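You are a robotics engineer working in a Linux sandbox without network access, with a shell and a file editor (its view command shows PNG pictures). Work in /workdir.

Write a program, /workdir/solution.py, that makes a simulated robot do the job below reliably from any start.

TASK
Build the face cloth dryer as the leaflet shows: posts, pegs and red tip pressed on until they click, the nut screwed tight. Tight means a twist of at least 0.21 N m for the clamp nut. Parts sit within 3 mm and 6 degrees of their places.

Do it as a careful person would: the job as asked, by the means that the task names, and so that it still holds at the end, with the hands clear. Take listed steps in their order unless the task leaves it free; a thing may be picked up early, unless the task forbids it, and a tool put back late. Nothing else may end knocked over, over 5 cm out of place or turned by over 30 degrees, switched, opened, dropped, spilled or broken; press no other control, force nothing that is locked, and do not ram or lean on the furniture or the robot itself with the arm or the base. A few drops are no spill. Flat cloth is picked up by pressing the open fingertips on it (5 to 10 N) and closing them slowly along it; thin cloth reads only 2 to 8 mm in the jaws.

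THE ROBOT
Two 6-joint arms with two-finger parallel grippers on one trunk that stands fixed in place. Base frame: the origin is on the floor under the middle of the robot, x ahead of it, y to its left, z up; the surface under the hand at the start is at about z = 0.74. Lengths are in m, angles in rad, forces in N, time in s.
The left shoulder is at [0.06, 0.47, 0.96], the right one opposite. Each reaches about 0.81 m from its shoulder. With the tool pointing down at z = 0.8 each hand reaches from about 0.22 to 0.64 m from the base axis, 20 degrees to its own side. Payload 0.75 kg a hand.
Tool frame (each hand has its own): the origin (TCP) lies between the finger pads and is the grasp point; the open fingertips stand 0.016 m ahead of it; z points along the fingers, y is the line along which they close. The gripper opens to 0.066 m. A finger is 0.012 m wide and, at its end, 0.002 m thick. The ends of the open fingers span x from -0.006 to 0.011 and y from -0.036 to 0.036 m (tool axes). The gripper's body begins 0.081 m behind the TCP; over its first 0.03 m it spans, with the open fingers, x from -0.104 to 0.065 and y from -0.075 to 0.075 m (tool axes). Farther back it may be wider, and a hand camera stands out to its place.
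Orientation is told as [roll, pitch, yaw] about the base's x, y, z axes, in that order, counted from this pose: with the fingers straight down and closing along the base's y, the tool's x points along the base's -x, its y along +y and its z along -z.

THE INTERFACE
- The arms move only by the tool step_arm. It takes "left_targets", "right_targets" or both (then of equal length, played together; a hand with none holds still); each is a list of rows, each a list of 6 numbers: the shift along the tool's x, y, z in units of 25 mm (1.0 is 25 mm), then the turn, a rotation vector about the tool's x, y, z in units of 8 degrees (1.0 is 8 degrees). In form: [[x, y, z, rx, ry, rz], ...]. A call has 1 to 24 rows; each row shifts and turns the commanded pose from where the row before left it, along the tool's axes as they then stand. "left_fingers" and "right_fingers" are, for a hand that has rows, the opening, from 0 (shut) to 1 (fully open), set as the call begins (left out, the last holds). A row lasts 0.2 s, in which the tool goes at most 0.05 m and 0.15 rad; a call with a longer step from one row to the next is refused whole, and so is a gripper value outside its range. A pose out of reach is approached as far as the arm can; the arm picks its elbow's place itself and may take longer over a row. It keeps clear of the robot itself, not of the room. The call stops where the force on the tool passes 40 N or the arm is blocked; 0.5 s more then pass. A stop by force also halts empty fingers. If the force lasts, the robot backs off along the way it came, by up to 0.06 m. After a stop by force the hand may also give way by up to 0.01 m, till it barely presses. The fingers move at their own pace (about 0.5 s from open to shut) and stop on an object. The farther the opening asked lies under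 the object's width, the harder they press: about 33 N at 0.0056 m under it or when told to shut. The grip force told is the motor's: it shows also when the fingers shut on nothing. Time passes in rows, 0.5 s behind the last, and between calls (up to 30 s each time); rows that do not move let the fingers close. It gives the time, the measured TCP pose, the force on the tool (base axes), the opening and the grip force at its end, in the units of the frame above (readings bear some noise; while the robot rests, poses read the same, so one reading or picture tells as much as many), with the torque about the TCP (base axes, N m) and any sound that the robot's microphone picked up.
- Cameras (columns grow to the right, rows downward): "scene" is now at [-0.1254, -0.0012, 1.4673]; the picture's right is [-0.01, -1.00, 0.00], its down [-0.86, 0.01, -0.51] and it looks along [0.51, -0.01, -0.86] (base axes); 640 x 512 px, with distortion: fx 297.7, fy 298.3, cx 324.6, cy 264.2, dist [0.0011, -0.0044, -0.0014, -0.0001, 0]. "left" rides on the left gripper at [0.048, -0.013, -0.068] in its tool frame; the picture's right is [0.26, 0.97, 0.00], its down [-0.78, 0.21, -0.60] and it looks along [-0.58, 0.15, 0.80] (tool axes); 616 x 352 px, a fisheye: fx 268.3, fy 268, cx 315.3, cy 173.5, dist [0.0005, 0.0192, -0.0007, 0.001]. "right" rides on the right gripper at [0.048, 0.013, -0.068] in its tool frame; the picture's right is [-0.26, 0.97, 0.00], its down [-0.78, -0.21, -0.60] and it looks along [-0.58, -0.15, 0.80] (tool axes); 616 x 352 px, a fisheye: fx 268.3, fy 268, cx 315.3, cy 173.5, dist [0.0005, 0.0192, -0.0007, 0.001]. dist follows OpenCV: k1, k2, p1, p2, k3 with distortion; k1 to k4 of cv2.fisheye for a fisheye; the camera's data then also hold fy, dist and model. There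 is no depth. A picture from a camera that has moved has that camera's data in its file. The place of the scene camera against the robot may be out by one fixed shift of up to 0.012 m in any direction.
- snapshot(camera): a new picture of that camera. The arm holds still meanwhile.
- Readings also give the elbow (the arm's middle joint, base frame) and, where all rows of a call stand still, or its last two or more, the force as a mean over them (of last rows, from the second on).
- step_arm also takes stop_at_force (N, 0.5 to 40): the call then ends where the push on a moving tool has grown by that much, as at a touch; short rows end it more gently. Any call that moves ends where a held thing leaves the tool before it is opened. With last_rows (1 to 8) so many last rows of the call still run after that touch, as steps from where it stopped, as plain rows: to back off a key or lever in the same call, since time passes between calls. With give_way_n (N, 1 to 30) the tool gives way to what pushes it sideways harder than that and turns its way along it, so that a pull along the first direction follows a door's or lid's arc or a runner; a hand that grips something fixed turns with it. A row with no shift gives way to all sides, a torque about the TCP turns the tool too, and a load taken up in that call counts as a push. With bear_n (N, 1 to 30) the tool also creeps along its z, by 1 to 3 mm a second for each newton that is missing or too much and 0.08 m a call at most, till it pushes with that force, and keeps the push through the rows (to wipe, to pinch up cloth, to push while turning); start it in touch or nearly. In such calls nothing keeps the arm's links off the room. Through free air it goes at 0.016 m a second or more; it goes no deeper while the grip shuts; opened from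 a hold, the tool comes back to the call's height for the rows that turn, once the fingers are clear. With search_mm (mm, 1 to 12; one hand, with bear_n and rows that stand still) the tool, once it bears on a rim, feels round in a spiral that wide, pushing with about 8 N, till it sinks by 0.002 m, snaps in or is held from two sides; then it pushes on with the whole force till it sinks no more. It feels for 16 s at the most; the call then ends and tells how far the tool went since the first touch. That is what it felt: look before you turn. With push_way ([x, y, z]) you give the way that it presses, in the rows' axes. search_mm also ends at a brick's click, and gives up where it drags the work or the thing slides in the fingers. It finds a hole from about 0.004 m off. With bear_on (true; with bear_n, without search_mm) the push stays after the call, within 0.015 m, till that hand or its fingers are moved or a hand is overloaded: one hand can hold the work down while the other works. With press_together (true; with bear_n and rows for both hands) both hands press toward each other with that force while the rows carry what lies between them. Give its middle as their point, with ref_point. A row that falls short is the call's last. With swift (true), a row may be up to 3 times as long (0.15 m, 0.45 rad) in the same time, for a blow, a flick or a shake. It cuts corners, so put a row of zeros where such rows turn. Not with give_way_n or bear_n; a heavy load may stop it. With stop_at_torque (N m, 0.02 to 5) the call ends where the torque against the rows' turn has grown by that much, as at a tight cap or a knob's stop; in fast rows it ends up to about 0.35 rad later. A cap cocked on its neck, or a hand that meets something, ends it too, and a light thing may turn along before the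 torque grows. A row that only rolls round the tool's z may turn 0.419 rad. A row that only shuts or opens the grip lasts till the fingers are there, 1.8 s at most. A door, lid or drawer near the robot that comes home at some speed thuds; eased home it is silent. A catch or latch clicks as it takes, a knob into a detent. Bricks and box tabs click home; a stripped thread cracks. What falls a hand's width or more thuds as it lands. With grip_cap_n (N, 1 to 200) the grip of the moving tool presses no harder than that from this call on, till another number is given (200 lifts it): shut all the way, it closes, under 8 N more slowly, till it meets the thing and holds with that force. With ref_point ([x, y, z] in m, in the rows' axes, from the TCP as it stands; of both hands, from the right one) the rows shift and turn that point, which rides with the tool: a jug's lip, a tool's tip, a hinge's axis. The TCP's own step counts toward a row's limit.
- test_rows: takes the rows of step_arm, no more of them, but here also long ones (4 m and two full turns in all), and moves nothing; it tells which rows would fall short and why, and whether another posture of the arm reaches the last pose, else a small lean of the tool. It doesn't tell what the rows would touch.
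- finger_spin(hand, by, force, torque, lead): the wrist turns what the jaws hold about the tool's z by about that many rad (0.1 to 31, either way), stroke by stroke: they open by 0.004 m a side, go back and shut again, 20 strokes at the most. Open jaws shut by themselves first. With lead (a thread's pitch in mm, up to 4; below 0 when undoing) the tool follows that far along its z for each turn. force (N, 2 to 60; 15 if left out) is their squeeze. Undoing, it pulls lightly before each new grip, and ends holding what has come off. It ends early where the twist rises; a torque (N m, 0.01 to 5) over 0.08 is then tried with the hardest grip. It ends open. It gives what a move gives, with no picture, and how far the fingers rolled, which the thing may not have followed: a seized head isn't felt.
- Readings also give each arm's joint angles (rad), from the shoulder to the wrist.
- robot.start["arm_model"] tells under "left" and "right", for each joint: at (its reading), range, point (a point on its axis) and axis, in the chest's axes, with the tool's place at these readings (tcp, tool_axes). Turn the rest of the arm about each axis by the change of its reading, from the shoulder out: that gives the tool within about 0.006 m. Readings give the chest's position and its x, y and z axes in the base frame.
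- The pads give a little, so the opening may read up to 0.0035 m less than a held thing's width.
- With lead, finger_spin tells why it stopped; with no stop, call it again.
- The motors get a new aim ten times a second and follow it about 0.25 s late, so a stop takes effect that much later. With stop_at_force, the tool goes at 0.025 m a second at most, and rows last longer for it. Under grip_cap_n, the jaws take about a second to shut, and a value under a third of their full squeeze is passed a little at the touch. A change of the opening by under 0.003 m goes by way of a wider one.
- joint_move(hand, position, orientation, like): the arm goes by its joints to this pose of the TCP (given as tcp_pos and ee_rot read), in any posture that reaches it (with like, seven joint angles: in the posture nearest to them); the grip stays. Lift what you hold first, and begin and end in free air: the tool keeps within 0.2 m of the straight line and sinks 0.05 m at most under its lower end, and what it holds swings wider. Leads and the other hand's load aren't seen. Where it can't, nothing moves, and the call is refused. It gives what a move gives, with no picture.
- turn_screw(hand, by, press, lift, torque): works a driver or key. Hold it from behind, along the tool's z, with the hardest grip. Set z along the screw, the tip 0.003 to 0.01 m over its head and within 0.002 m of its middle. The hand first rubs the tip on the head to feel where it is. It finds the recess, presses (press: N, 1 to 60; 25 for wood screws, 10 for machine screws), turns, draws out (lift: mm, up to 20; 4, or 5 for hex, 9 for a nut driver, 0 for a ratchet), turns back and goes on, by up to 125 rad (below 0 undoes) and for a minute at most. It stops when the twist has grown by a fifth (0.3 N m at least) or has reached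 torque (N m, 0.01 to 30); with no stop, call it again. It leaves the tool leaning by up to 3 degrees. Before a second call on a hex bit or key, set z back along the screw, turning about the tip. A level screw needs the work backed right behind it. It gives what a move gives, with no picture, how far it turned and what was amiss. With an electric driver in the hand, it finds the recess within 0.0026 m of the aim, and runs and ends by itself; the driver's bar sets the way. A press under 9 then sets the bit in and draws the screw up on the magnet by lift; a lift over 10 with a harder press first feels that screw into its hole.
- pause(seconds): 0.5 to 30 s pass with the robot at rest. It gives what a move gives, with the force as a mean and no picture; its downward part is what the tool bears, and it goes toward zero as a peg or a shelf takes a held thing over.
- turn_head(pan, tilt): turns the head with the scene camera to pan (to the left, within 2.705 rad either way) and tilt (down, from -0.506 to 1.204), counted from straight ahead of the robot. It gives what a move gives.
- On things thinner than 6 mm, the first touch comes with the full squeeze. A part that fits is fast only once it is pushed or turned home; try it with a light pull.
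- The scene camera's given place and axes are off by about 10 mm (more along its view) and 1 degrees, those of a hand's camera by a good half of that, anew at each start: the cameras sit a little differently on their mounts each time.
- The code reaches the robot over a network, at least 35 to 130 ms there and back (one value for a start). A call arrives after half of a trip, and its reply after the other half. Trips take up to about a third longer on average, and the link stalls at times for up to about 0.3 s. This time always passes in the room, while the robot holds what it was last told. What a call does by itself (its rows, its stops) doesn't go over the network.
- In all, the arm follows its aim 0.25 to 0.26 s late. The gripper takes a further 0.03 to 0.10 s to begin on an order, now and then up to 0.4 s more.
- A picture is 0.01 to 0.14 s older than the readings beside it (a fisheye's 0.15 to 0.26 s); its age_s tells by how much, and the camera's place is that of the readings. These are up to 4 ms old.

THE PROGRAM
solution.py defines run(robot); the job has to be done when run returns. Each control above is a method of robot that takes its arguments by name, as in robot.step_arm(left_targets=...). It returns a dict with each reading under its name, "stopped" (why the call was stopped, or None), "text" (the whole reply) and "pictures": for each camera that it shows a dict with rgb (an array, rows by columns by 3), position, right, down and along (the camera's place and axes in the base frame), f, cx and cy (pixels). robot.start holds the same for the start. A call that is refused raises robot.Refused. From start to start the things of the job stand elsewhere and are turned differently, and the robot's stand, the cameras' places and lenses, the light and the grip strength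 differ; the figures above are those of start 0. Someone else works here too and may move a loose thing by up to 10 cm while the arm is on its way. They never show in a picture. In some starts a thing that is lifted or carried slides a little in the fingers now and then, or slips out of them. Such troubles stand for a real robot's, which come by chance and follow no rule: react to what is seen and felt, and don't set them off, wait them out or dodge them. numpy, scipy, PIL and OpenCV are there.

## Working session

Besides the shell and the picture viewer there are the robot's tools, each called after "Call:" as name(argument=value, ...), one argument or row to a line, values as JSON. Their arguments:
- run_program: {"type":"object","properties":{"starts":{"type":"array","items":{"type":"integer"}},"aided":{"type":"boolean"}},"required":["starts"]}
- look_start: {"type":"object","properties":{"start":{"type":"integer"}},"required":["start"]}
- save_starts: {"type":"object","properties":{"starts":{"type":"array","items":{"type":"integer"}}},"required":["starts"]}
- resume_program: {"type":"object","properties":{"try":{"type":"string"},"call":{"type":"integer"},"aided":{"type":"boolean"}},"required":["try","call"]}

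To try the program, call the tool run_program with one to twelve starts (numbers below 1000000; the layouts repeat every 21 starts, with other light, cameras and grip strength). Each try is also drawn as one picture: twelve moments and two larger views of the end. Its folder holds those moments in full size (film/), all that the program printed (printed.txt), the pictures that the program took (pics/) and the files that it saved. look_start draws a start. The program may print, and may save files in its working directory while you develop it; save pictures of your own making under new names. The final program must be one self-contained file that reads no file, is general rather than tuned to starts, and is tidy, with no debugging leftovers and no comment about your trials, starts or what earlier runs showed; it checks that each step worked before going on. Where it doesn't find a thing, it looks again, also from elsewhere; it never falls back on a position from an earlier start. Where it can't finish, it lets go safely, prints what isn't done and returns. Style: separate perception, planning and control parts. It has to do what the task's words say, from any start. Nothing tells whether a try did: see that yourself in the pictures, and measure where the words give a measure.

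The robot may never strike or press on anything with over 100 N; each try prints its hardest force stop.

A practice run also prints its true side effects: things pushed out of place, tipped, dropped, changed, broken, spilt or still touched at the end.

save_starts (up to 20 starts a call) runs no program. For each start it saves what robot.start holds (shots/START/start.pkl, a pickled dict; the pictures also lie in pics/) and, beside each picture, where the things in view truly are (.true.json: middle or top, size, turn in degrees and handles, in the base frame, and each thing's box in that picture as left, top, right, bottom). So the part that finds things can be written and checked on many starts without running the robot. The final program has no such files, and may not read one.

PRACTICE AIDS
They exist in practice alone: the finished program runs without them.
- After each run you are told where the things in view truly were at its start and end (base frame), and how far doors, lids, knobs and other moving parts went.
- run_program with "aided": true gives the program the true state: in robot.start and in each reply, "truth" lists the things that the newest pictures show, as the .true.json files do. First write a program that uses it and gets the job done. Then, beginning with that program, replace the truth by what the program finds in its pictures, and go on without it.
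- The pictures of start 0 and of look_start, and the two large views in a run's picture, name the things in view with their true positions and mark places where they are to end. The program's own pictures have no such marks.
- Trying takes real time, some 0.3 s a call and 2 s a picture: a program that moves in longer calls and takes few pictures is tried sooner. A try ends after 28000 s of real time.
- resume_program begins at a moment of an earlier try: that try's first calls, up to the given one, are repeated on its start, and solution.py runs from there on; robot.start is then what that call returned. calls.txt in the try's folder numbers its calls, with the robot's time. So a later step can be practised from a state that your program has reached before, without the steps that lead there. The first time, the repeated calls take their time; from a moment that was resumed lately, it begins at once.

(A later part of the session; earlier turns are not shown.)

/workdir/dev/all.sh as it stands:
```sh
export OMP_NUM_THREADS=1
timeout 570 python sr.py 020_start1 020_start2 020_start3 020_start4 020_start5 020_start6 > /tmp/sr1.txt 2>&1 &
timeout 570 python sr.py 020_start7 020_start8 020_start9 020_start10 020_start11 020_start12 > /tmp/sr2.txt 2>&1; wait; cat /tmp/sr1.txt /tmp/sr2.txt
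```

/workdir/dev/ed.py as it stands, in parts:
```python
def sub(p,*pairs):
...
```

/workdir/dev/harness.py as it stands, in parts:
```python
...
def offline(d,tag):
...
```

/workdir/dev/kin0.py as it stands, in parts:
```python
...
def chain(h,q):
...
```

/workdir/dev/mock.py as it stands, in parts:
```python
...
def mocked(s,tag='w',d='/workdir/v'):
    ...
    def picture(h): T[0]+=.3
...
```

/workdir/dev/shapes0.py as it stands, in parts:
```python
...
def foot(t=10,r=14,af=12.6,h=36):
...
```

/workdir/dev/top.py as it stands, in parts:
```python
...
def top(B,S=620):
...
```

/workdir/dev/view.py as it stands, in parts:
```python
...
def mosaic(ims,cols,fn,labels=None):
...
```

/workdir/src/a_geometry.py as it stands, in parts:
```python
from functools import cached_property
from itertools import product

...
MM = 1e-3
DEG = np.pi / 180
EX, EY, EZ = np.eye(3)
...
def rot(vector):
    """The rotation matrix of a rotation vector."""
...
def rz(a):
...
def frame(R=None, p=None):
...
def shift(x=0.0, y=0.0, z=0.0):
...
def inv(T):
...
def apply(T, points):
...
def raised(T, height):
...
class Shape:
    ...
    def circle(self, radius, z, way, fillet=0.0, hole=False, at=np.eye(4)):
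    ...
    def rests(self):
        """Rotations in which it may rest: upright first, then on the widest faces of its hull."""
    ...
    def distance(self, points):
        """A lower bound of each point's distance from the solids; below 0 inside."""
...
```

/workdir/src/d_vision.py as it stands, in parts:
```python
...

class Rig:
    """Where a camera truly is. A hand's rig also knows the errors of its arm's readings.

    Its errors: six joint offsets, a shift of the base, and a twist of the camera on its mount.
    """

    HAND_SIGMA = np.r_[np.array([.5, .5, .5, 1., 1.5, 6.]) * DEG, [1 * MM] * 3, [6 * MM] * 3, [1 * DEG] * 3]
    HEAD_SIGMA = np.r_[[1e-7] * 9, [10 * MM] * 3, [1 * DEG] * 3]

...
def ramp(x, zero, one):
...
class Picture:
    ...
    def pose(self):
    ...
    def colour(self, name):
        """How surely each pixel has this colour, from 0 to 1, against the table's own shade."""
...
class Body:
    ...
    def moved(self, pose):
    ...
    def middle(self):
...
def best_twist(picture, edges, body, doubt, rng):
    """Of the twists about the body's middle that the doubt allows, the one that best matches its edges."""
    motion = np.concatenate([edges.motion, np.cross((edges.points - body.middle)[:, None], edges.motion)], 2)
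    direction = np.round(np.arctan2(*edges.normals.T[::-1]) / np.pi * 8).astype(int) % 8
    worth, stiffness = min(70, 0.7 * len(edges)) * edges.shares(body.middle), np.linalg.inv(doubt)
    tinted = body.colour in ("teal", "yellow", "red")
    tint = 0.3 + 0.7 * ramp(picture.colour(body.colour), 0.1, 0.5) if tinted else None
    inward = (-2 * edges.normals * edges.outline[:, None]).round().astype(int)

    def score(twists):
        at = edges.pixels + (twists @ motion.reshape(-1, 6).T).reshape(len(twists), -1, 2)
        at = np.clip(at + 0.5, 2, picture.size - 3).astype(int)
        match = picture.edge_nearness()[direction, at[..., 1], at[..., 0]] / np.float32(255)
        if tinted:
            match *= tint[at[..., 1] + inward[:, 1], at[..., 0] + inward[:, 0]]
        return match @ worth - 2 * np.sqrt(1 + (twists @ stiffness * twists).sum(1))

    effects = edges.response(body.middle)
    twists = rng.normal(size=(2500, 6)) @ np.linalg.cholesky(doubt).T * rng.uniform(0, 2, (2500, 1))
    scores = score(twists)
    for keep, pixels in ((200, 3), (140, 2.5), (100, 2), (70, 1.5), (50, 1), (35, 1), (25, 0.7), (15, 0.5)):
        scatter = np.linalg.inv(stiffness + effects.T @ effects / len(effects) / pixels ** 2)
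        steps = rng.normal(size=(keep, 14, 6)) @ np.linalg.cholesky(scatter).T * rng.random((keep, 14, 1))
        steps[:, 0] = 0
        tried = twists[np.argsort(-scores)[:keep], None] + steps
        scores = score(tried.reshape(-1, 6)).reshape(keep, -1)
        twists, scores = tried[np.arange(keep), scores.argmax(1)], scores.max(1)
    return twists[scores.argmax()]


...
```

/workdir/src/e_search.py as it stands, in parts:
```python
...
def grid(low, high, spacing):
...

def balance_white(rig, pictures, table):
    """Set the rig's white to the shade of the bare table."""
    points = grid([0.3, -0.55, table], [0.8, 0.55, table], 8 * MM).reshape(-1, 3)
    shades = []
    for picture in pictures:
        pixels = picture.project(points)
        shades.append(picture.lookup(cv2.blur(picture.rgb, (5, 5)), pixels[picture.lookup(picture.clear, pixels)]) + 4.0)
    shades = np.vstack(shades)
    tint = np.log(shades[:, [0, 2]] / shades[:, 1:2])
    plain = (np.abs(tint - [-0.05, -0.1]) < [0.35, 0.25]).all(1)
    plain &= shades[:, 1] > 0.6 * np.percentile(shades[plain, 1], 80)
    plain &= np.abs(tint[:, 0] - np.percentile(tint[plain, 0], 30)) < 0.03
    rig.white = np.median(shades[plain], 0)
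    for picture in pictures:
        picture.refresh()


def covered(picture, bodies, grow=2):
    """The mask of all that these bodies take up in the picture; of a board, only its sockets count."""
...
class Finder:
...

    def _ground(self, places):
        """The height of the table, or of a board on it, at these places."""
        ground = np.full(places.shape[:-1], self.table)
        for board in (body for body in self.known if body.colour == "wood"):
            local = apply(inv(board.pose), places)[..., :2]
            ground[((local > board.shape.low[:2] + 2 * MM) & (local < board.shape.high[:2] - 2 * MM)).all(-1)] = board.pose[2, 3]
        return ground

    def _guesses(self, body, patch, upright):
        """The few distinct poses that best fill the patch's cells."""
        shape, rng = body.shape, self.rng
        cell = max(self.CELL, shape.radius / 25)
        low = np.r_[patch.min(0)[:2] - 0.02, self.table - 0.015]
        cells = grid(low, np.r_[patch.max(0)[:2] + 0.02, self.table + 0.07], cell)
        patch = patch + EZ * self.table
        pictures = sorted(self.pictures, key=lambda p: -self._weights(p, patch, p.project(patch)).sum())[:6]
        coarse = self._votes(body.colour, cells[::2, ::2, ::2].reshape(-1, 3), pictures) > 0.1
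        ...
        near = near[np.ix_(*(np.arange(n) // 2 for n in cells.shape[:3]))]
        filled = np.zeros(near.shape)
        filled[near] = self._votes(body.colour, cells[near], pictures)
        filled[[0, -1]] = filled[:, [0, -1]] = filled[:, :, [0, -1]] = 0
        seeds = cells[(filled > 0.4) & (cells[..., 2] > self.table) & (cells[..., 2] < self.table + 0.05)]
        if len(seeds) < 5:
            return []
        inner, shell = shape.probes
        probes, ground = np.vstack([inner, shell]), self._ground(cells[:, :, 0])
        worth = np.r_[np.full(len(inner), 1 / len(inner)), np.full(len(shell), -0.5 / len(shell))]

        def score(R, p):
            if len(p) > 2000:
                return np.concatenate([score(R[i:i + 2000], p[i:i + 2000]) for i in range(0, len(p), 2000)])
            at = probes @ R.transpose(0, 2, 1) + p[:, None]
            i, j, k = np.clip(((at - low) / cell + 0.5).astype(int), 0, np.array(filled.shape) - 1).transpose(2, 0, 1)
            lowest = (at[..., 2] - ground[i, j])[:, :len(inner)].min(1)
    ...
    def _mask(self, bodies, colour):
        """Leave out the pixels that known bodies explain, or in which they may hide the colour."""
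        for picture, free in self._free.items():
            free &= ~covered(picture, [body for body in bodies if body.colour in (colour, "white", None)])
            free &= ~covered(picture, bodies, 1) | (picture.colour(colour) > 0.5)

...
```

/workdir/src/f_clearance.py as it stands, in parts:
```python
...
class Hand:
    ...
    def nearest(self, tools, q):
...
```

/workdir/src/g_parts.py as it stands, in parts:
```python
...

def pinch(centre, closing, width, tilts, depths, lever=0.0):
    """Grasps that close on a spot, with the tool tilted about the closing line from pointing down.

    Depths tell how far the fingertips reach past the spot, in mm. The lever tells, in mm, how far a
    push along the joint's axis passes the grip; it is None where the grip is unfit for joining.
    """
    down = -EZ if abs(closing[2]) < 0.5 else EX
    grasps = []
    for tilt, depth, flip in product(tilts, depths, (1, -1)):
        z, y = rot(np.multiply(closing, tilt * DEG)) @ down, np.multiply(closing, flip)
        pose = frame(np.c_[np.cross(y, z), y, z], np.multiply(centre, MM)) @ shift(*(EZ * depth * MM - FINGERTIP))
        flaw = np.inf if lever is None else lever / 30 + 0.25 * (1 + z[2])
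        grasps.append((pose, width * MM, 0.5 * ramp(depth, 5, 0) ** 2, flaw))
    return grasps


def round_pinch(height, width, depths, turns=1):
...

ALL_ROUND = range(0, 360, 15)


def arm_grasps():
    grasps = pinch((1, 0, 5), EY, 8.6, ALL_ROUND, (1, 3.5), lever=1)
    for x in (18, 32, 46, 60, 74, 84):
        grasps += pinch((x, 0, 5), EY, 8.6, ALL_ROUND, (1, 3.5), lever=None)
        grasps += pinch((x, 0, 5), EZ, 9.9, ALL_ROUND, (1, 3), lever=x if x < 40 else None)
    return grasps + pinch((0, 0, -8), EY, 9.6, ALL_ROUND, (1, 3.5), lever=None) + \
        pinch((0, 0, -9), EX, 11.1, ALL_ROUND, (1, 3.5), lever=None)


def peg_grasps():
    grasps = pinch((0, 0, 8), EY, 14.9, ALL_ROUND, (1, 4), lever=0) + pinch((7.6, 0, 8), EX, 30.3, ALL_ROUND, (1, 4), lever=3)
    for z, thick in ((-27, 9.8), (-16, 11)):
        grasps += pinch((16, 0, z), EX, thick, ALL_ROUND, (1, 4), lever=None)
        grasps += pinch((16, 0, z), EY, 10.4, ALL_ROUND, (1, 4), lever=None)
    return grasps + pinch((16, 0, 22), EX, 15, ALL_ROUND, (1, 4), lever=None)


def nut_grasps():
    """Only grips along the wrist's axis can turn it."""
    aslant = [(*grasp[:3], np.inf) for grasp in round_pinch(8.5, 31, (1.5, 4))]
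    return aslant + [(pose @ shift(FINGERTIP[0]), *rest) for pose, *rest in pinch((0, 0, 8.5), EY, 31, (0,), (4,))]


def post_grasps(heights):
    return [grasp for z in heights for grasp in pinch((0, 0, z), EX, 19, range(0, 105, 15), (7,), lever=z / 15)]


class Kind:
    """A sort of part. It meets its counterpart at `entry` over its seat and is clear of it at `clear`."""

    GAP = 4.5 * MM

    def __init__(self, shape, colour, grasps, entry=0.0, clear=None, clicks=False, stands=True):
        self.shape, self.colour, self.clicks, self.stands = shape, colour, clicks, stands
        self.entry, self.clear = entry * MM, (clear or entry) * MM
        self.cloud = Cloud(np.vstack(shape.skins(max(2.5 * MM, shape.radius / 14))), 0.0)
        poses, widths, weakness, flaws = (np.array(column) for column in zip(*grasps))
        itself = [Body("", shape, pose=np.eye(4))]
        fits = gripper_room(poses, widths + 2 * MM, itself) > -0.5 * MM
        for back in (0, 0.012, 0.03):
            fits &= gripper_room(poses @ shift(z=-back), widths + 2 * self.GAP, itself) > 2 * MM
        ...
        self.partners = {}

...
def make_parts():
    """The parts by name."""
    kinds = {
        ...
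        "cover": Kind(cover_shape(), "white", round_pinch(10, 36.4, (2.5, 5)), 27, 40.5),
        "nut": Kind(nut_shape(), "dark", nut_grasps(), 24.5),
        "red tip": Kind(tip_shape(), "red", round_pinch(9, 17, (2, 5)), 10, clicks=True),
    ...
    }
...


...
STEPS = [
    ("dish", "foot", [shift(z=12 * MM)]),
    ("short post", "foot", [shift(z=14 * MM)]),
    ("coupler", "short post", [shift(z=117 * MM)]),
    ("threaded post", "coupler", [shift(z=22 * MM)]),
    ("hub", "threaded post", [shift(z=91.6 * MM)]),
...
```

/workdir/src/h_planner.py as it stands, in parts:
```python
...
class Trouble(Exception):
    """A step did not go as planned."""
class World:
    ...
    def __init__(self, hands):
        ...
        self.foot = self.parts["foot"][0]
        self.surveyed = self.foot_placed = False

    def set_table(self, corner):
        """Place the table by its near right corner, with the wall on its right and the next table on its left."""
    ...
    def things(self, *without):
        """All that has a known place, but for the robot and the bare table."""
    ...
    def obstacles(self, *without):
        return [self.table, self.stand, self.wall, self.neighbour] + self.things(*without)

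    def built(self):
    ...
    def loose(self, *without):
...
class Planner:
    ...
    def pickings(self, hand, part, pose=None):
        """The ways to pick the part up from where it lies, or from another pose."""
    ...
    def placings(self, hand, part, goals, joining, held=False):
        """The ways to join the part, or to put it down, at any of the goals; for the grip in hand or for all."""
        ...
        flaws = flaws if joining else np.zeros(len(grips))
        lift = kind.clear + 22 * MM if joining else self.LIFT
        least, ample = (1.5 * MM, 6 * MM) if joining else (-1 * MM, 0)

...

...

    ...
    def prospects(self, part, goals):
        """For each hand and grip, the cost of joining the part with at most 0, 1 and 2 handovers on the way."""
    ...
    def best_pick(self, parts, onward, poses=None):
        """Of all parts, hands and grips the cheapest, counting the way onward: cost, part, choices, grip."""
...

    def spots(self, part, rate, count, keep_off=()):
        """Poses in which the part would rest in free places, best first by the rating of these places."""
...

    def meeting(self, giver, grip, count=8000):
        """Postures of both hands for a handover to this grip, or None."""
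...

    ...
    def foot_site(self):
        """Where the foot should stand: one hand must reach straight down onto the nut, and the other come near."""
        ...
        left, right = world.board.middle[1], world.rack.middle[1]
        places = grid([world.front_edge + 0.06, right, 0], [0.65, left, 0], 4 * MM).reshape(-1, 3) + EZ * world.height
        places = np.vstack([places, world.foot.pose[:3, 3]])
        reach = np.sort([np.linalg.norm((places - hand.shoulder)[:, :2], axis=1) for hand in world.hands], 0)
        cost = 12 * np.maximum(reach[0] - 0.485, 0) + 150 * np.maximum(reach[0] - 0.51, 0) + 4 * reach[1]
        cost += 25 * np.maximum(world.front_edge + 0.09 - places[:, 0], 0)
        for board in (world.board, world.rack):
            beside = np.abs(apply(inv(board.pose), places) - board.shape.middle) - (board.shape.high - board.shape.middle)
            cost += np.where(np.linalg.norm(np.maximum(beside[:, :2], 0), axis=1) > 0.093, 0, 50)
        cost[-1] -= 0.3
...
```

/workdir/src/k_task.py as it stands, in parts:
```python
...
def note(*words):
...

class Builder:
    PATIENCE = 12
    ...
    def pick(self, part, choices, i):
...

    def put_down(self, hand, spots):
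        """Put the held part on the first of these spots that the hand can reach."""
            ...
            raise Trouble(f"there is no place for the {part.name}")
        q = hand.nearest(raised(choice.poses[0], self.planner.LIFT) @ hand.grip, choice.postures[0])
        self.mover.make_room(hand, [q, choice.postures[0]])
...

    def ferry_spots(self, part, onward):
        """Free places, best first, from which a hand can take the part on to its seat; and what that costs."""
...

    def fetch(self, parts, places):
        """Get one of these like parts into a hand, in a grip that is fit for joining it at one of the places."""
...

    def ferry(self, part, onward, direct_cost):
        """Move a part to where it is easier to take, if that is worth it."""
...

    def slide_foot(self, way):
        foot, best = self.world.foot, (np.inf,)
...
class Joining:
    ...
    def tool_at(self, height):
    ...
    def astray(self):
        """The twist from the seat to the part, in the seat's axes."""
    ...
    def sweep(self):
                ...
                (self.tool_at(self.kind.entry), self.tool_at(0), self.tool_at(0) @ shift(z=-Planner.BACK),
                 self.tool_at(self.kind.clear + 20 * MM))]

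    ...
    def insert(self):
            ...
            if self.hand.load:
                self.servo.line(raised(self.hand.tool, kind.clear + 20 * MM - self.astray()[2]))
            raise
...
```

View /workdir/v/a.png

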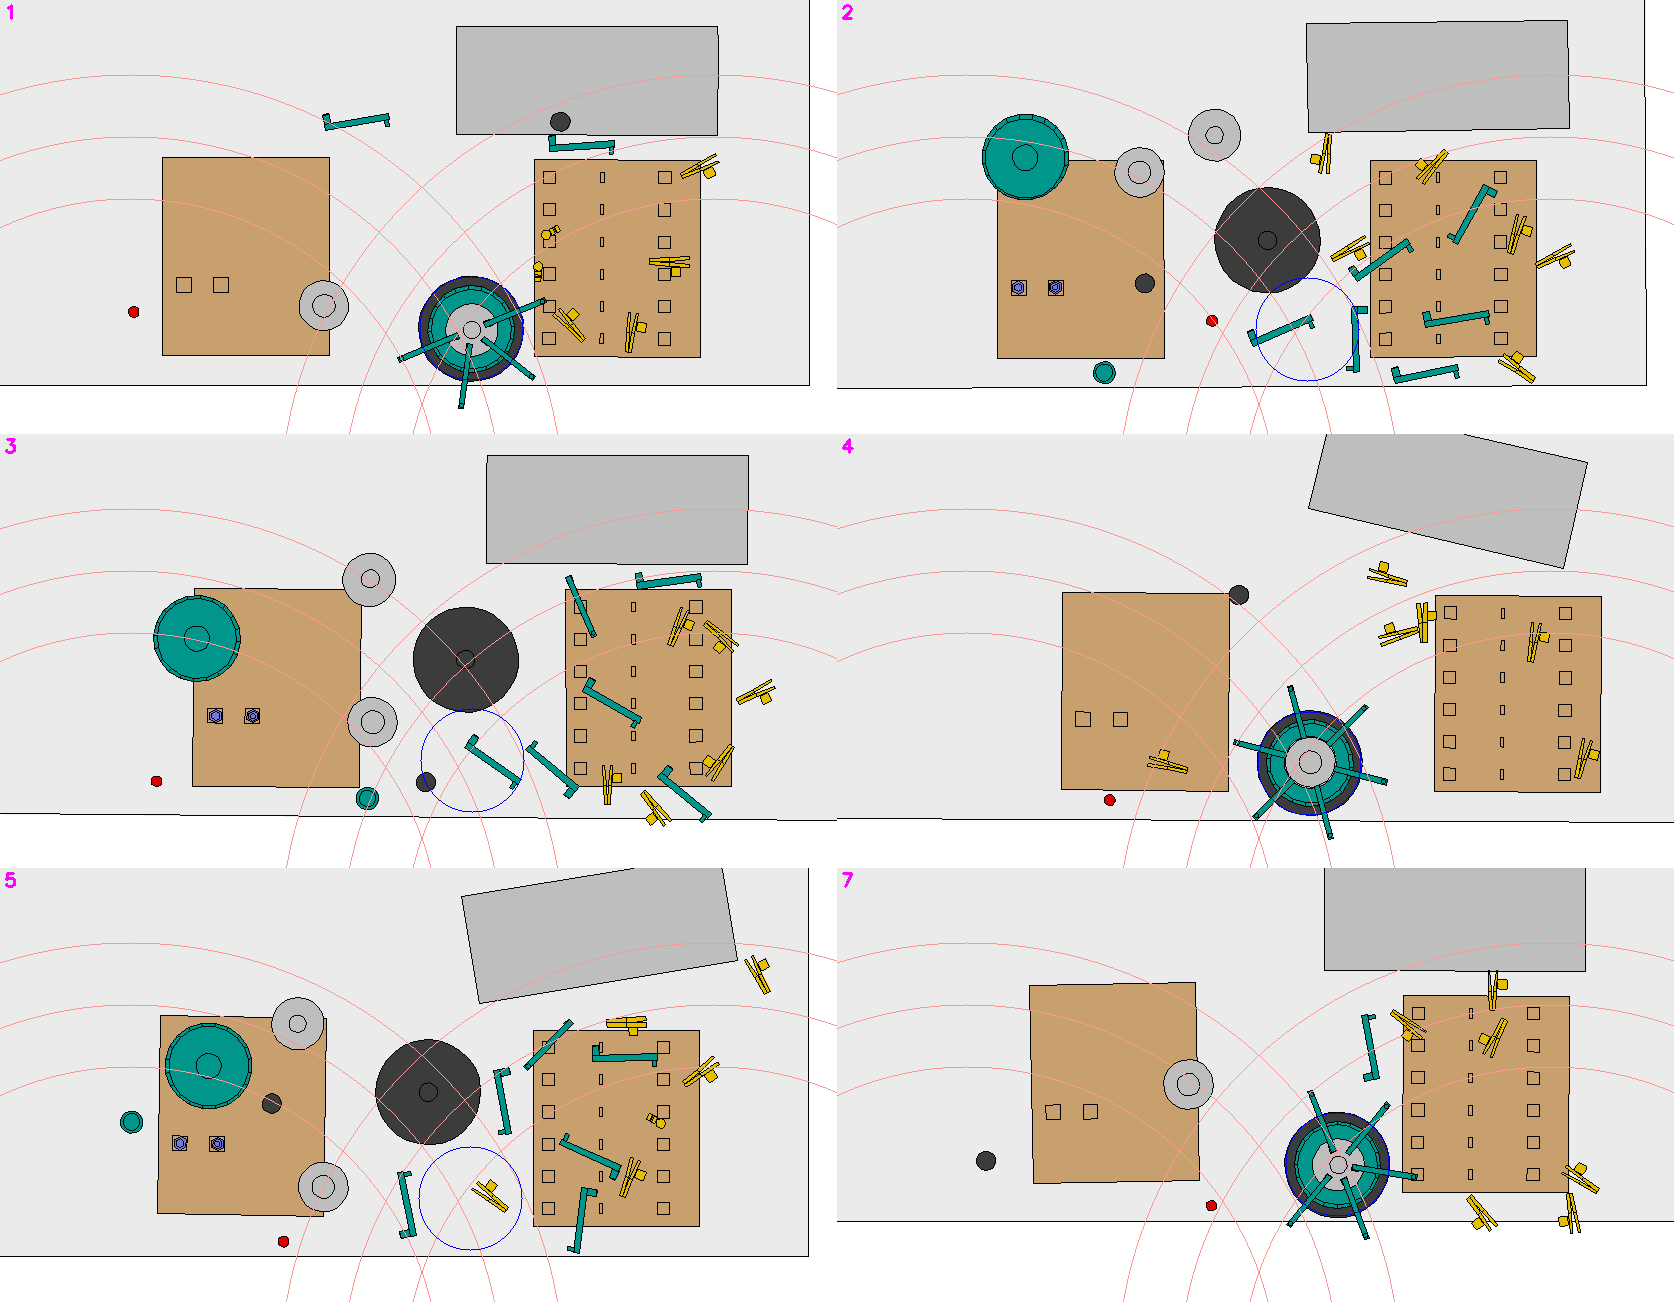

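```bash
cd /workdir/dev; bash all.sh; cat > t52.py <<'E'
from mock import *
B=mocked(2); W=B.world; P=B.planner
part=min(W.parts['arm'],key=lambda p:np.linalg.norm(p.middle[:2]-[.35,-.03])); print(part.middle)
for h in W.hands:
    c=P.pickings(h,part); print(h.name,np.isfinite(c.costs).sum(),c.costs.min())
spots=P.spots(part,lambda places:3*np.linalg.norm(places-part.middle,axis=1),5)
for poses in spots:
    print(apply(poses[0],part.shape.middle),[ (np.isfinite(e).sum(),np.isfinite(e+P.pickings(h,part).costs).sum()) for h in W.hands for e in [P.placings(h,part,poses,joining=False).costs]])
print(part.shape.rests[:,2], part.pose[2,:3])
E
python t52.py
```

```text
1 14 36s 403MB corner-rack [-0.077 -0.419] 0.0 missing [] bad [] err [ 1. -2.  0.] low []
2 14 36s 637MB corner-rack [-0.075 -0.421] 0.2 missing [] bad [] err [-1.  0.  0.] low []
3 14 36s 821MB corner-rack [-0.084 -0.419] -0.4 missing [] bad [] err [ 3. -3.  0.] low []
4 14 32s 939MB corner-rack [-0.077 -0.418] -0.3 missing [] bad [] err [-1. -3.  0.] low []
5 14 33s 939MB corner-rack [-0.076 -0.42 ] 0.0 missing [] bad [] err [-3.  1.  0.] low []
6 13 36s 994MB corner-rack [-0.075 -0.42 ] 0.3 missing ['peg'] bad [] err [1. 4. 0.] low [('hub', 0.44), ('arm', 0.53), ('peg', 0.57)]
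7 14 35s 492MB corner-rack [-0.076 -0.417] 0.0 missing ['peg'] bad [] err [ 2. -2. -1.] low []
8 14 36s 618MB corner-rack [-0.074 -0.417] 0.3 missing [] bad [] err [-1.  1. -1.] low [('arm', 0.48)]
9 14 34s 753MB corner-rack [-0.077 -0.422] -0.2 missing [] bad [] err [-5. -1. -1.] low [('peg', 0.57), ('peg', 0.54), ('peg', 0.57)]
10 14 35s 753MB corner-rack [-0.074 -0.388] 0.0 missing [] bad [] err [0. 0. 0.] low []
11 14 31s 794MB corner-rack [-0.081 -0.417] -0.6 missing [] bad [] err [-6. -7. -1.] low []
12 14 30s 850MB corner-rack [-0.081 -0.416] -0.6 missing [] bad [(0, 'odd')] err [-2. -8. -1.] low []
[ 0.349 -0.037  0.746]
left 58 0.09149028911976466
right 97 0.11342045801193754
[ 0.327 -0.056  0.745] [(np.int64(247), np.int64(58)), (np.int64(248), np.int64(97))]
[ 0.327 -0.011  0.745] [(np.int64(248), np.int64(58)), (np.int64(248), np.int64(97))]
[0.507 0.274 0.753] [(np.int64(264), np.int64(58)), (np.int64(0), np.int64(0))]
[0.717 0.244 0.745] [(np.int64(34), np.int64(7)), (np.int64(0), np.int64(0))]
[0.717 0.184 0.745] [(np.int64(13), np.int64(3)), (np.int64(0), np.int64(0))]
[[ 0.     0.     1.   ]
 [-0.006 -1.     0.   ]
 [-0.006  1.     0.   ]
 [ 0.112  0.    -0.994]
 [ 1.     0.     0.   ]
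 [-0.124 -0.637  0.761]
 [-0.124  0.637  0.761]
 [-0.982  0.    -0.189]] [ 0.008  1.    -0.002]
```

```bash
cd /workdir/dev; cat > pk.py <<'E'
"""which parts can be picked, with the finished dryer in place? pk.py start..."""
from top import *
def phantom(W,site,upto):
    parts=make_parts(); parts['foot'][0].pose=frame(W.foot.pose[:3,:3],site); out=[]
    for n,u,seats in STEPS:
        if n==upto and n not in('arm','peg'): break
        for p,(par,s) in zip(parts[n],[(a,s) for a in parts[u] for s in seats]): p.pose=par.pose@s; p.parent=par; out.append(p)
        if n==upto: break
    return parts['foot']+out
ims=[]
for s in sys.argv[1:]:
    B=offline('/workdir/v','w'+s); W=B.world; P=B.planner; site=P.foot_site(); im=top(B); foot=W.foot.pose; bad=[]
    allp=[p for p in W.loose()]; poses={p:p.pose for p in allp}; ob=W.obstacles
    for p in allp:
        for q in allp: q.pose=poses[q] if q is p or 'post' in q.name and p.name=='dish' else None
        W.foot.pose=foot; W.obstacles=ob; c0=min(P.pickings(h,p).costs.min() for h in W.hands)
        ph=phantom(W,site,p.name); W.obstacles=lambda *w:ob(W.foot,*w)+ph
        c1=min(P.pickings(h,p).costs.min() for h in W.hands); inlane=np.linalg.norm((p.middle-site)[:2])<.1
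        if c1>1.5 and not (inlane and c0<1.5):
            bad.append((p.name,p.middle[:2].round(2).tolist(),round(float(c0),1),round(float(c1),1)))
            cv2.circle(im,(int((.68-p.middle[1])*620),int((.88-p.middle[0])*620)),35,(255,0,0) if c0>9 else (255,0,255) if c1>9 else (0,200,0),2)
    print(s,bad); ims.append(im[:,150:])
mosaic([cv2.resize(i,None,fx=.8,fy=.8,interpolation=cv2.INTER_AREA) for i in ims],3,'/workdir/v/a.png',sys.argv[1:])
E
python pk.py 1 2 3 4 5 6 7 8 9 10 11 12
```

```text
1 [('arm', [0.65, -0.26], inf, inf), ('arm', [0.69, 0.1], inf, inf), ('nut', [0.59, 0.36], inf, inf)]
2 [('peg', [0.63, -0.1], 0.7, inf)]
3 [('arm', [0.64, -0.4], inf, inf)]
4 [('peg', [0.58, -0.27], 0.4, inf), ('peg', [0.27, -0.17], 0.2, inf)]
5 [('arm', [0.34, 0.03], 0.1, 3.2), ('peg', [0.62, -0.33], inf, inf)]
6 []
7 [('arm', [0.59, -0.18], 0.4, inf)]
8 [('arm', [0.64, -0.08], 1.0, inf), ('arm', [0.62, -0.14], 0.1, inf), ('peg', [0.59, -0.22], 0.2, inf), ('peg', [0.64, -0.19], 0.5, inf)]
9 []
10 [('arm', [0.73, -0.22], inf, inf), ('arm', [0.57, -0.2], 0.1, inf), ('peg', [0.61, -0.26], 0.4, inf), ('peg', [0.7, -0.41], inf, inf)]
11 [('arm', [0.6, -0.22], 0.3, inf), ('arm', [0.41, -0.22], 0.1, inf), ('peg', [0.67, -0.15], 0.5, inf)]
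12 [('arm', [0.54, -0.19], 0.1, inf), ('peg', [0.75, -0.55], inf, inf)]
```

View /workdir/v/a.png

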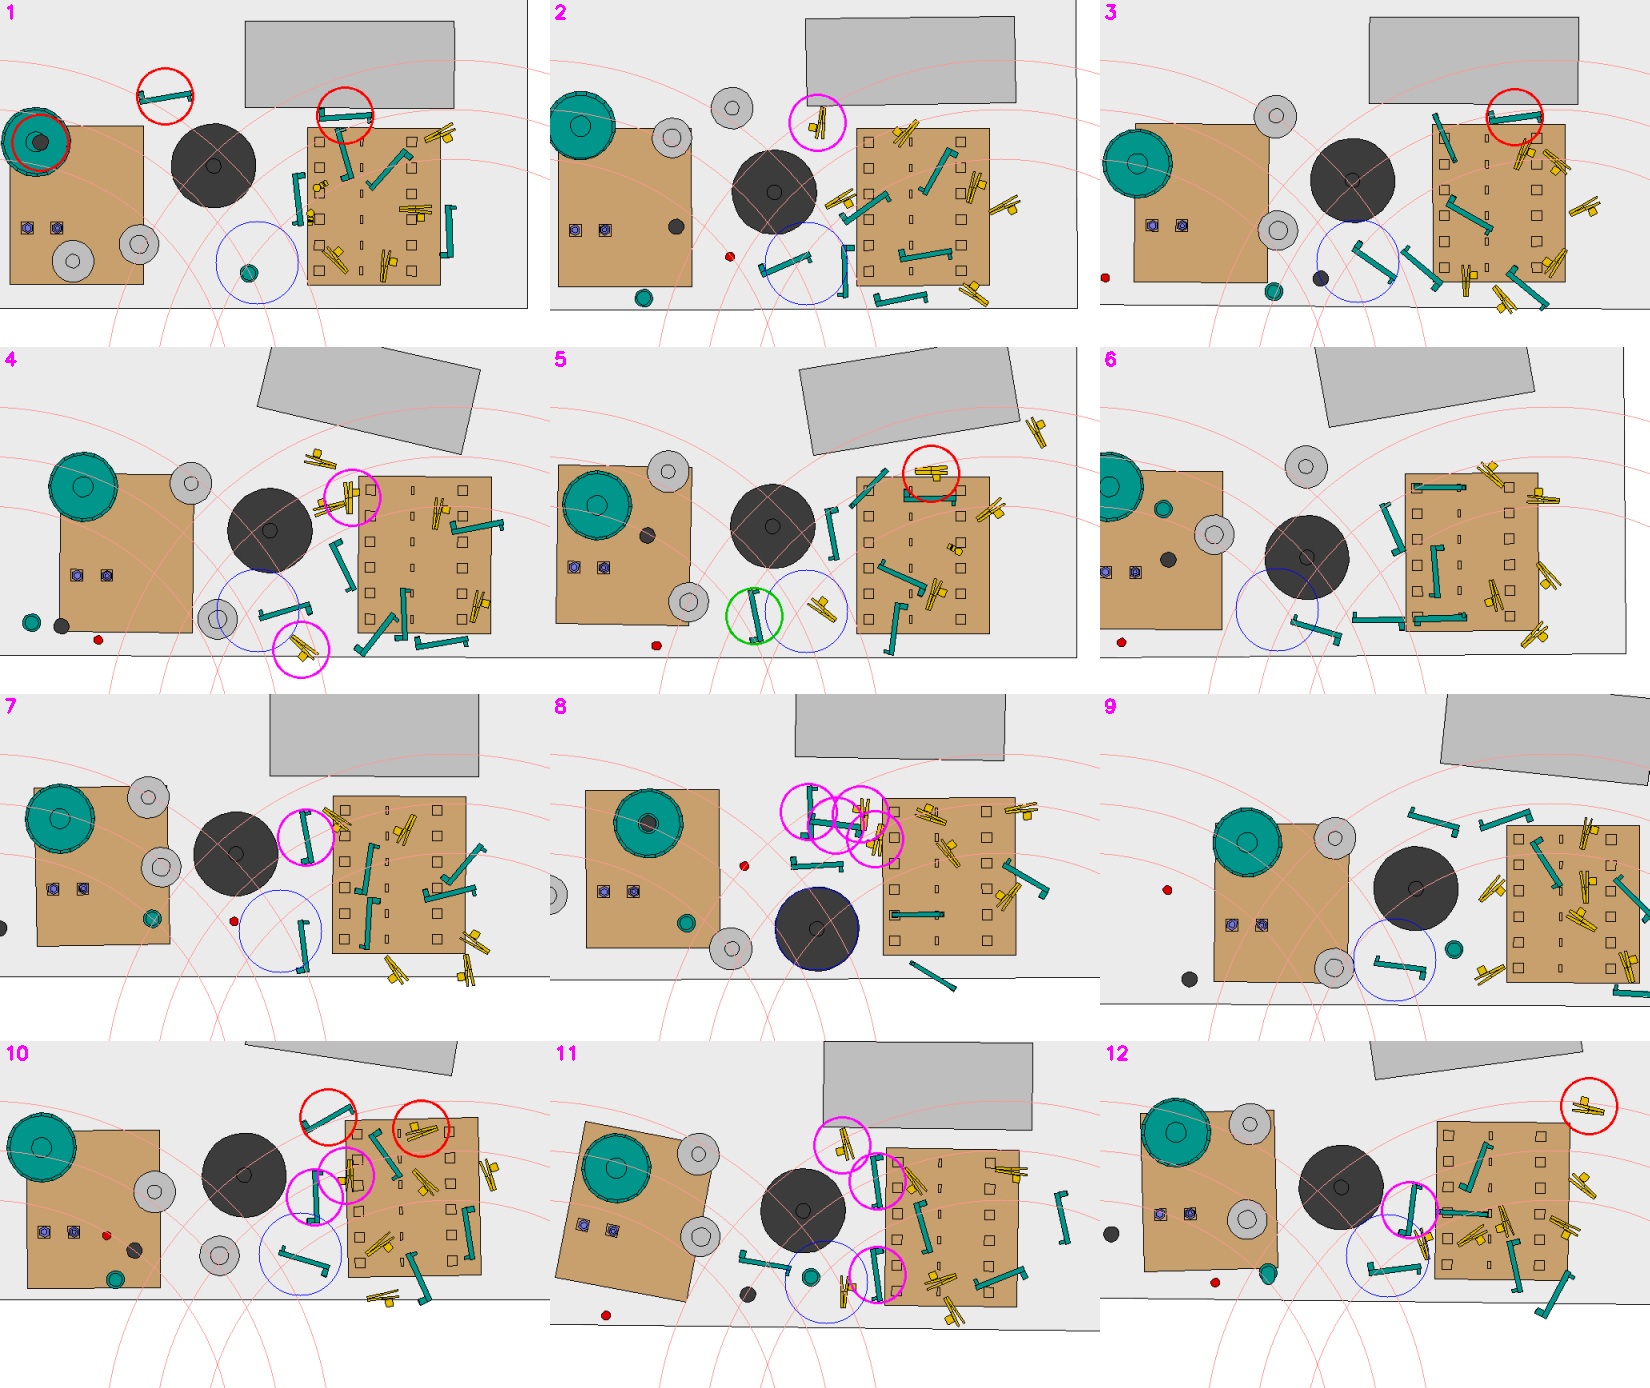

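```bash
cd /workdir/dev; python - <<'E'
from ed import sub
sub('e_search.py',('''            free &= ~covered(picture, [body for body in bodies if body.colour in (colour, "white", None)])
            free &= ~covered(picture, bodies, 1) | (picture.colour(colour) > 0.5)''',
'''            free &= ~covered(picture, [body for body in bodies if body.colour in (colour, "white", None) or colour not in TINTS])
            free &= ~covered(picture, bodies, 1) | (picture.colour(colour) > 0.5)'''),
(('    def _ground(self','    def _guesses'),''),
('self._ground(cells[:, :, 0])','ground_at(cells[:, :, 0], self.known, self.table)'),
('''def balance_white''','''def ground_at(places, bodies, table):
    """The height of the table, or of a board among these bodies, at these places."""
    ground = np.full(places.shape[:-1], table)
    for board in (body for body in bodies if body.colour == "wood"):
        local = apply(inv(board.pose), places)[..., :2]
        ground[((local > board.shape.low[:2] + 2 * MM) & (local < board.shape.high[:2] - 2 * MM)).all(-1)] = board.pose[2, 3]
    return ground


def balance_white'''))
sub('d_vision.py',('tinted = body.colour in ("teal", "yellow", "red")','tinted = body.colour in TINTS'),
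('class Rig:','TINTS = ("teal", "yellow", "red")\n\n\nclass Rig:'))
sub('a_geometry.py',('from functools import cached_property','from contextlib import contextmanager\nfrom functools import cached_property'),('from itertools import product','from itertools import islice, product'))
sub('g_parts.py',
(('ALL_ROUND = ','def post_grasps'),'''ALL_ROUND = range(0, 360, 15)


def skew_pinch(centre, closing, along, width, height):
    """Weak grasps on the edges of a bar, for when the tool has to lean across it."""
    grasps = []
    for lean in np.array([-32, -22, -12, 12, 22, 32]) * DEG:
        across = width * np.cos(lean) + height * abs(np.sin(lean))
        grasps += [(pose, wide, 0.5 + 2 * abs(lean), flaw) for pose, wide, _, flaw in
                   pinch(centre, rot(along * lean) @ closing, across, ALL_ROUND, (0,), lever=None, along=along)]
    return grasps


def arm_grasps():
    grasps = pinch((1, 0, 5), EY, 8.6, ALL_ROUND, (1, 3.5), lever=1)
    for x in (18, 32, 46, 60, 74, 84):
        grasps += pinch((x, 0, 5), EY, 8.6, ALL_ROUND, (1, 3.5), lever=None)
        grasps += pinch((x, 0, 5), EZ, 9.9, ALL_ROUND, (1, 3), lever=x if x < 40 else None)
    grasps += pinch((0, 0, -8), EY, 9.6, ALL_ROUND, (1, 3.5), lever=None) + pinch((0, 0, -9), EX, 11.1, ALL_ROUND, (1, 3.5), lever=None)
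    grasps += pinch((94.4, 0, 16.5), EX, 6.6, ALL_ROUND, (0.5, 2.5), lever=None)
    return grasps + skew_pinch((32, 0, 5), EZ, EX, 9.9, 8.6) + skew_pinch((62, 0, 5), EZ, EX, 9.9, 8.6)


def peg_grasps():
    grasps = pinch((0, 0, 8), EY, 14.9, ALL_ROUND, (1, 4), lever=0) + pinch((7.6, 0, 8), EX, 30.3, ALL_ROUND, (1, 4), lever=3)
    for z, thick in ((-27, 9.8), (-16, 11)):
        grasps += pinch((16, 0, z), EX, thick, ALL_ROUND, (1, 4), lever=None)
        grasps += pinch((16, 0, z), EY, 10.4, ALL_ROUND, (1, 4), lever=None)
    grasps += pinch((16, 0, 22), EX, 15, ALL_ROUND, (1, 4), lever=None) + pinch((-1, 0, 6.85), EZ, 13.7, ALL_ROUND, (1, 3), lever=None)
    return grasps + skew_pinch((16, 0, -18), EX, EZ, 11, 10.3)


def nut_grasps():
    """Only grips along the wrist's axis can turn it."""
    aslant = [(*grasp[:3], np.inf) for grasp in round_pinch(8.5, 31, (1.5, 4))]
    return aslant + [(pose @ shift(FINGERTIP[0]), *rest) for pose, *rest in pinch((0, 0, 8.5), EY, 31, (0,), (5,))]


'''),
('def pinch(centre, closing, width, tilts, depths, lever=0.0):','def pinch(centre, closing, width, tilts, depths, lever=0.0, along=None):'),
('    down = -EZ if abs(closing[2]) < 0.5 else EX\n','    down = along if along is not None else -EZ if abs(closing[2]) < 0.5 else EX\n'),
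('''clear=None, clicks=False, stands=True):''','''clear=None, clicks=False, stands=True, spare=20):'''),
('''(clear or entry) * MM
''','''(clear or entry) * MM
        self.lift = self.clear + spare * MM
'''),
('nut_grasps(), 24.5)','nut_grasps(), 24.5, spare=13)'))
sub('h_planner.py',
('''        self.surveyed = self.foot_placed = False
''','''        self.surveyed = self.foot_placed = False
        self.imagined = []
'''),
('''self.neighbour] + self.things(*without)
''','''self.neighbour] + self.imagined + self.things(*without)

    def finished(self, site):
        """The bodies of the dryer as it will stand at this site, by name."""
        bodies = {"foot": [self.foot.moved(frame(self.foot.pose[:3, :3], site))]}
        for name, under, seats in STEPS:
            bodies[name] = [self.parts[name][0].moved(parent.pose @ seat) for parent in bodies[under] for seat in seats]
        return bodies

    @contextmanager
    def imagining(self, dryer, name):
        """Take the dryer as an obstacle, as far as it will be built when the last part of this name is fetched."""
        names = list(dryer)[:list(dryer).index(name) + (len(dryer[name]) > 1)]
        self.imagined = [body for earlier in names for body in dryer[earlier]]
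        try:
            yield
        finally:
            self.imagined = []
'''),
('lift = kind.clear + 22 * MM if joining','lift = kind.lift if joining'),
(('    def spots(self','    def meeting'),'''    def spots(self, part, rate, keep_off=()):
        """For one free place after another, best first by their rating, the poses in which the part may rest there."""
        world, shape, cloud = self.world, part.shape, part.kind.cloud
        boards = [world.board, world.rack]
        others = world.things(part, *boards) + list(keep_off)
        places = grid([world.front_edge + 0.03, world.table.pose[1, 3] + 0.07, 0], [0.72, 0.6, 0], 0.012).reshape(-1, 3)
        places[:, 2] = ground_at(places, boards, world.height)
        room = np.min([body.shape.distance(apply(inv(body.pose), places + EZ * height))
                       for body in others for height in (4 * MM, 12 * MM)], 0)
        score = np.where(room > 0.02, rate(places) + 0.5 * ramp(room - shape.radius, 0.045, 0), np.inf)
        corners = np.vstack(shape.corners) - shape.middle
        lying = shape.rests[:1] if part.kind.stands else shape.rests[1:3]
        turns = [rz(yaw) @ R for R in lying for yaw in np.arange(0, 360, 30 if shape.symmetry == 1 else 360) * DEG]
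        rests = np.array([frame(R, -EZ * (corners @ R[2]).min()) for R in turns])
        outlines = corners @ rests[:, :3, :3].transpose(0, 2, 1) * (1 + 8 * MM / shape.radius)
        for i in np.argsort(score)[:np.isfinite(score).sum()]:
            if np.isfinite(score[i]):
                around = places[i] + outlines
                level = (ground_at(around, boards, world.height) == places[i, 2]) & (around[..., 0] > world.front_edge + 0.01)
                poses = shift(*places[i]) @ rests[level.all(1)] @ shift(*-shape.middle)
                poses = poses[cloud.room(raised(poses, 8 * MM), boards, 8 * MM) > 7 * MM]
                poses = poses[cloud.room(poses, others, 15 * MM) > 14 * MM]
                if len(poses):
                    score[np.linalg.norm(places - places[i], axis=1) < 0.04] = np.inf
                    yield list(poses)

    def best_move(self, part, poses):
        """The cheapest way for one hand to take the part to one of these poses: cost, choices, grip."""
        ends = {hand: self.placings(hand, part, poses, joining=False).costs for hand in self.world.hands}
        imagined, self.world.imagined = self.world.imagined, []
        cost, _, choices, i = self.best_pick([part], ends)
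        self.world.imagined = imagined
        return cost, choices, i

    def ferry_spots(self, part, onward):
        """Free places, best first, from which a hand can take the part onward; and what that costs."""
        receiver = min(onward, key=lambda hand: onward[hand].min())
        near_part = np.linalg.norm((part.middle - receiver.shoulder)[:2]) < 0.7

        def rate(places):
            far = [np.linalg.norm((places - hand.shoulder)[:, :2], axis=1) for hand in (receiver, receiver.other)]
            return 3 * ramp(far[0], 0.48, 0.75) ** 2 + (0.2 if near_part else 2) * ramp(far[1], 0.5, 0.75) ** 2

        spots = list(islice(self.spots(part, rate), 8))
        costs = [self.best_pick([part], onward, poses[:1])[0] for poses in spots]
        return [(costs[i], spots[i]) for i in np.argsort(costs) if np.isfinite(costs[i])]

'''),
(('        cost = 12 * np.maximum(reach[0] - 0.485','        for board in (world.board'),'''        cost = 12 * np.maximum(reach[0] - 0.475, 0) + 100 * np.maximum(reach[0] - 0.495, 0) + 2 * reach[1] - 0.7 * (places[:, 1] > 0)
        cost += 20 * np.maximum(world.front_edge + 0.09 - places[:, 0], 0)
'''),
('world.front_edge + 0.06, right, 0], [0.65, left, 0], 4 * MM)','world.front_edge + 0.07, right, 0], [0.65, left, 0], 2 * MM)'),
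('axis=1) > 0.093, 0, 50)','axis=1) > 0.09, 0, 50)'))
sub('k_task.py',
(('    def ferry_spots','    def fetch'),''),
(('    def ferry(self','    def slide_foot'),'''    def move(self, part, poses, choices, i):
        hand = self.pick(part, choices, i)
        if hand:
            self.put_down(hand, poses)

    def ferry(self, part, onward, direct_cost=np.inf):
        """Move a part to where it is easier to take, if that is worth it."""
        for cost, poses in self.planner.ferry_spots(part, onward):
            first, choices, i = self.planner.best_move(part, poses)
            note("  ferry %.2f + %.2f" % (first, cost))
            if 0.5 * first + self.planner.REGRASP + cost < direct_cost:
                self.move(part, poses, choices, i)
                return True
        return False

    # ---- making room for the dryer

    def tidy(self, part, dryer, lane):
        """Move a part if it lies in the foot's lane or if the dryer would be in the way of taking it."""
        world, planner, kind = self.world, self.planner, part.kind
        anyhow = onward = {hand: np.zeros(len(kind.grips)) for hand in world.hands}
        with world.imagining(dryer, part.name):
            if kind.stands:
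                onward = planner.prospects(part, [dryer[part.name][0].pose])[0]
        for _ in range(4):
            if part.pose is None:
                return
            with world.imagining(dryer, part.name):
                later = planner.best_pick([part], onward)[0] - min(costs.min() for costs in onward.values())
            if not in_lane(part, lane) and (later < 1 or later < planner.best_pick([part], anyhow)[0] + 0.7):
                return
            note(" tidy", part.name, part.middle, "lane" if in_lane(part, lane) else "later %.1f" % later)
            receiver = min(world.hands, key=lambda hand: onward[hand].min() + 10 * np.linalg.norm(part.middle - hand.shoulder))

            def rate(places):
                reach = np.linalg.norm((places - receiver.shoulder)[:, :2], axis=1)
                from_site = np.linalg.norm(places - dryer["foot"][0].middle, axis=1)
                return 8 * np.abs(reach - 0.42) + 2 * ramp(from_site, 0.3, 0.1) + np.linalg.norm(places - part.middle, axis=1)

            best = (np.inf,)
            for poses in islice(planner.spots(part, rate, lane), 8):
                with world.imagining(dryer, part.name):
                    if not kind.stands or planner.best_pick([part], onward, poses)[0] < 2:
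                        best = min(best, (*planner.best_move(part, poses), poses), key=lambda option: option[0])
                if best[0] < 1:
                    break
            if np.isfinite(best[0]):
                hand = self.pick(part, *best[1:3])
                if hand:
                    with world.imagining(dryer, part.name):
                        choice = planner.placings(hand, part, best[3], joining=False, held=True)
                    self.put_down(hand, choice.poses[:1] if np.isfinite(choice.costs[0]) else best[3])
            elif not self.ferry(part, {receiver: anyhow[receiver], receiver.other: anyhow[receiver] + np.inf}):
                return

    def place_foot(self):
        """Slide the foot to where both hands can work on it, once the way is clear."""
        world, foot = self.world, self.world.foot
        site = self.planner.foot_site()
        note("site", site, "from", foot.pose[:3, 3], [round(float(np.linalg.norm((site - h.shoulder)[:2])), 3) for h in world.hands])
        tidied = False
        for _ in range(8):
            way = (site - foot.pose[:3, 3]) * [1, 1, 0]
            lane = [foot.moved(shift(*way * share) @ foot.pose) for share in np.linspace(0.1, 1, 10)]
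            there = np.linalg.norm(way) < 5 * MM
            if there or not tidied or any(in_lane(part, lane) for part in world.loose()):
                for part in world.loose():
                    self.tidy(part, world.finished(site), lane)
                tidied = True
            if there:
                return
            if not any(in_lane(part, lane) for part in world.loose()):
                self.slide_foot(way)
        raise Trouble("the foot could not be brought to its place")

'''),
(('    def put_down(self','        q = hand.nearest(raised(choice'),'''    def put_down(self, hand, poses):
        """Put the held part down in one of these poses or, failing that, on the nearest free place."""
        part, servo = hand.load, self.servos[hand]
        near = self.planner.spots(part, lambda places: 3 * np.linalg.norm(places - part.middle, axis=1))
        for poses in chain([poses] if len(poses) else [], islice(near, 25)):
            choice = self.planner.placings(hand, part, poses, joining=False, held=True)
            if np.isfinite(choice.costs[0]):
                break
        else:
            raise Trouble(f"there is no place for the {part.name}")
'''),
('self.tool_at(self.kind.clear + 20 * MM))]','self.tool_at(self.kind.lift))]'),
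('kind.clear + 20 * MM - self.astray()[2]','kind.lift - self.astray()[2]'),
('class Builder:','''def in_lane(part, lane):
    return part.kind.cloud.room(part.pose[None], lane, 9 * MM)[0] < 8 * MM


class Builder:'''))
sub('a_geometry.py',('import islice, product','import chain, islice, product'))
E
grep -n "chain" ../src/*.py | grep -v "\.chain\|self.chain" | head -20; python - <<'E'
from harness import *
t=time.time(); P=make_parts(); print(time.time()-t,{n:len(p[0].kind.grips) for n,p in P.items()})
E
export OMP_NUM_THREADS=1; python sr.py 020_start1 & python sr.py 020_start8; wait; python pk.py 1 2 3 4 5 6 7 8 9 10 11 12
```

```text
../src/a_geometry.py:3:from itertools import chain, islice, product
../src/d_vision.py:19:    def __init__(self, mount, chain=None):
../src/d_vision.py:22:        self.sigma = self.HAND_SIGMA if chain else self.HEAD_SIGMA
../src/i_control.py:12:    """The signs that turn the joint readings of an arm into its chain's angles."""
../src/i_control.py:24:        chain = Chain(np.add(start["chest position"], start["arm_model"][side]["point"][1]))
../src/i_control.py:27:        hands.append(Hand(side, Rig(mount, chain)))
../src/k_task.py:85:        for poses in chain([poses] if len(poses) else [], islice(near, 25)):
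1.0225541591644287 {'foot': 56, 'dish': 16, 'short post': 36, 'coupler': 56, 'threaded post': 23, 'hub': 72, 'arm': 1374, 'cover': 12, 'nut': 30, 'red tip': 28, 'peg': 796}
8 14 35s 405MB corner-rack [-0.074 -0.417] 0.3 missing [] bad [] err [-2.  1. -1.] low [('peg', 0.59)]
1 14 39s 421MB corner-rack [-0.077 -0.419] 0.0 missing [] bad [] err [ 1. -2.  0.] low [('nut', 0.57)]
1 [('arm', [0.69, 0.1], inf, inf)]
2 []
3 []
4 [('peg', [0.27, -0.17], 0.2, inf)]
5 []
6 []
7 [('arm', [0.59, -0.18], 0.4, inf)]
8 [('arm', [0.64, -0.08], 1.0, inf), ('arm', [0.54, -0.1], 0.4, inf), ('peg', [0.59, -0.22], 0.2, inf), ('peg', [0.64, -0.19], 1.0, inf)]
9 []
10 [('arm', [0.73, -0.22], inf, inf), ('arm', [0.57, -0.2], 0.1, inf), ('peg', [0.61, -0.26], 0.4, inf)]
11 [('arm', [0.6, -0.22], 0.3, 1.6), ('peg', [0.67, -0.15], 0.5, inf)]
12 [('peg', [0.75, -0.55], inf, inf)]
```

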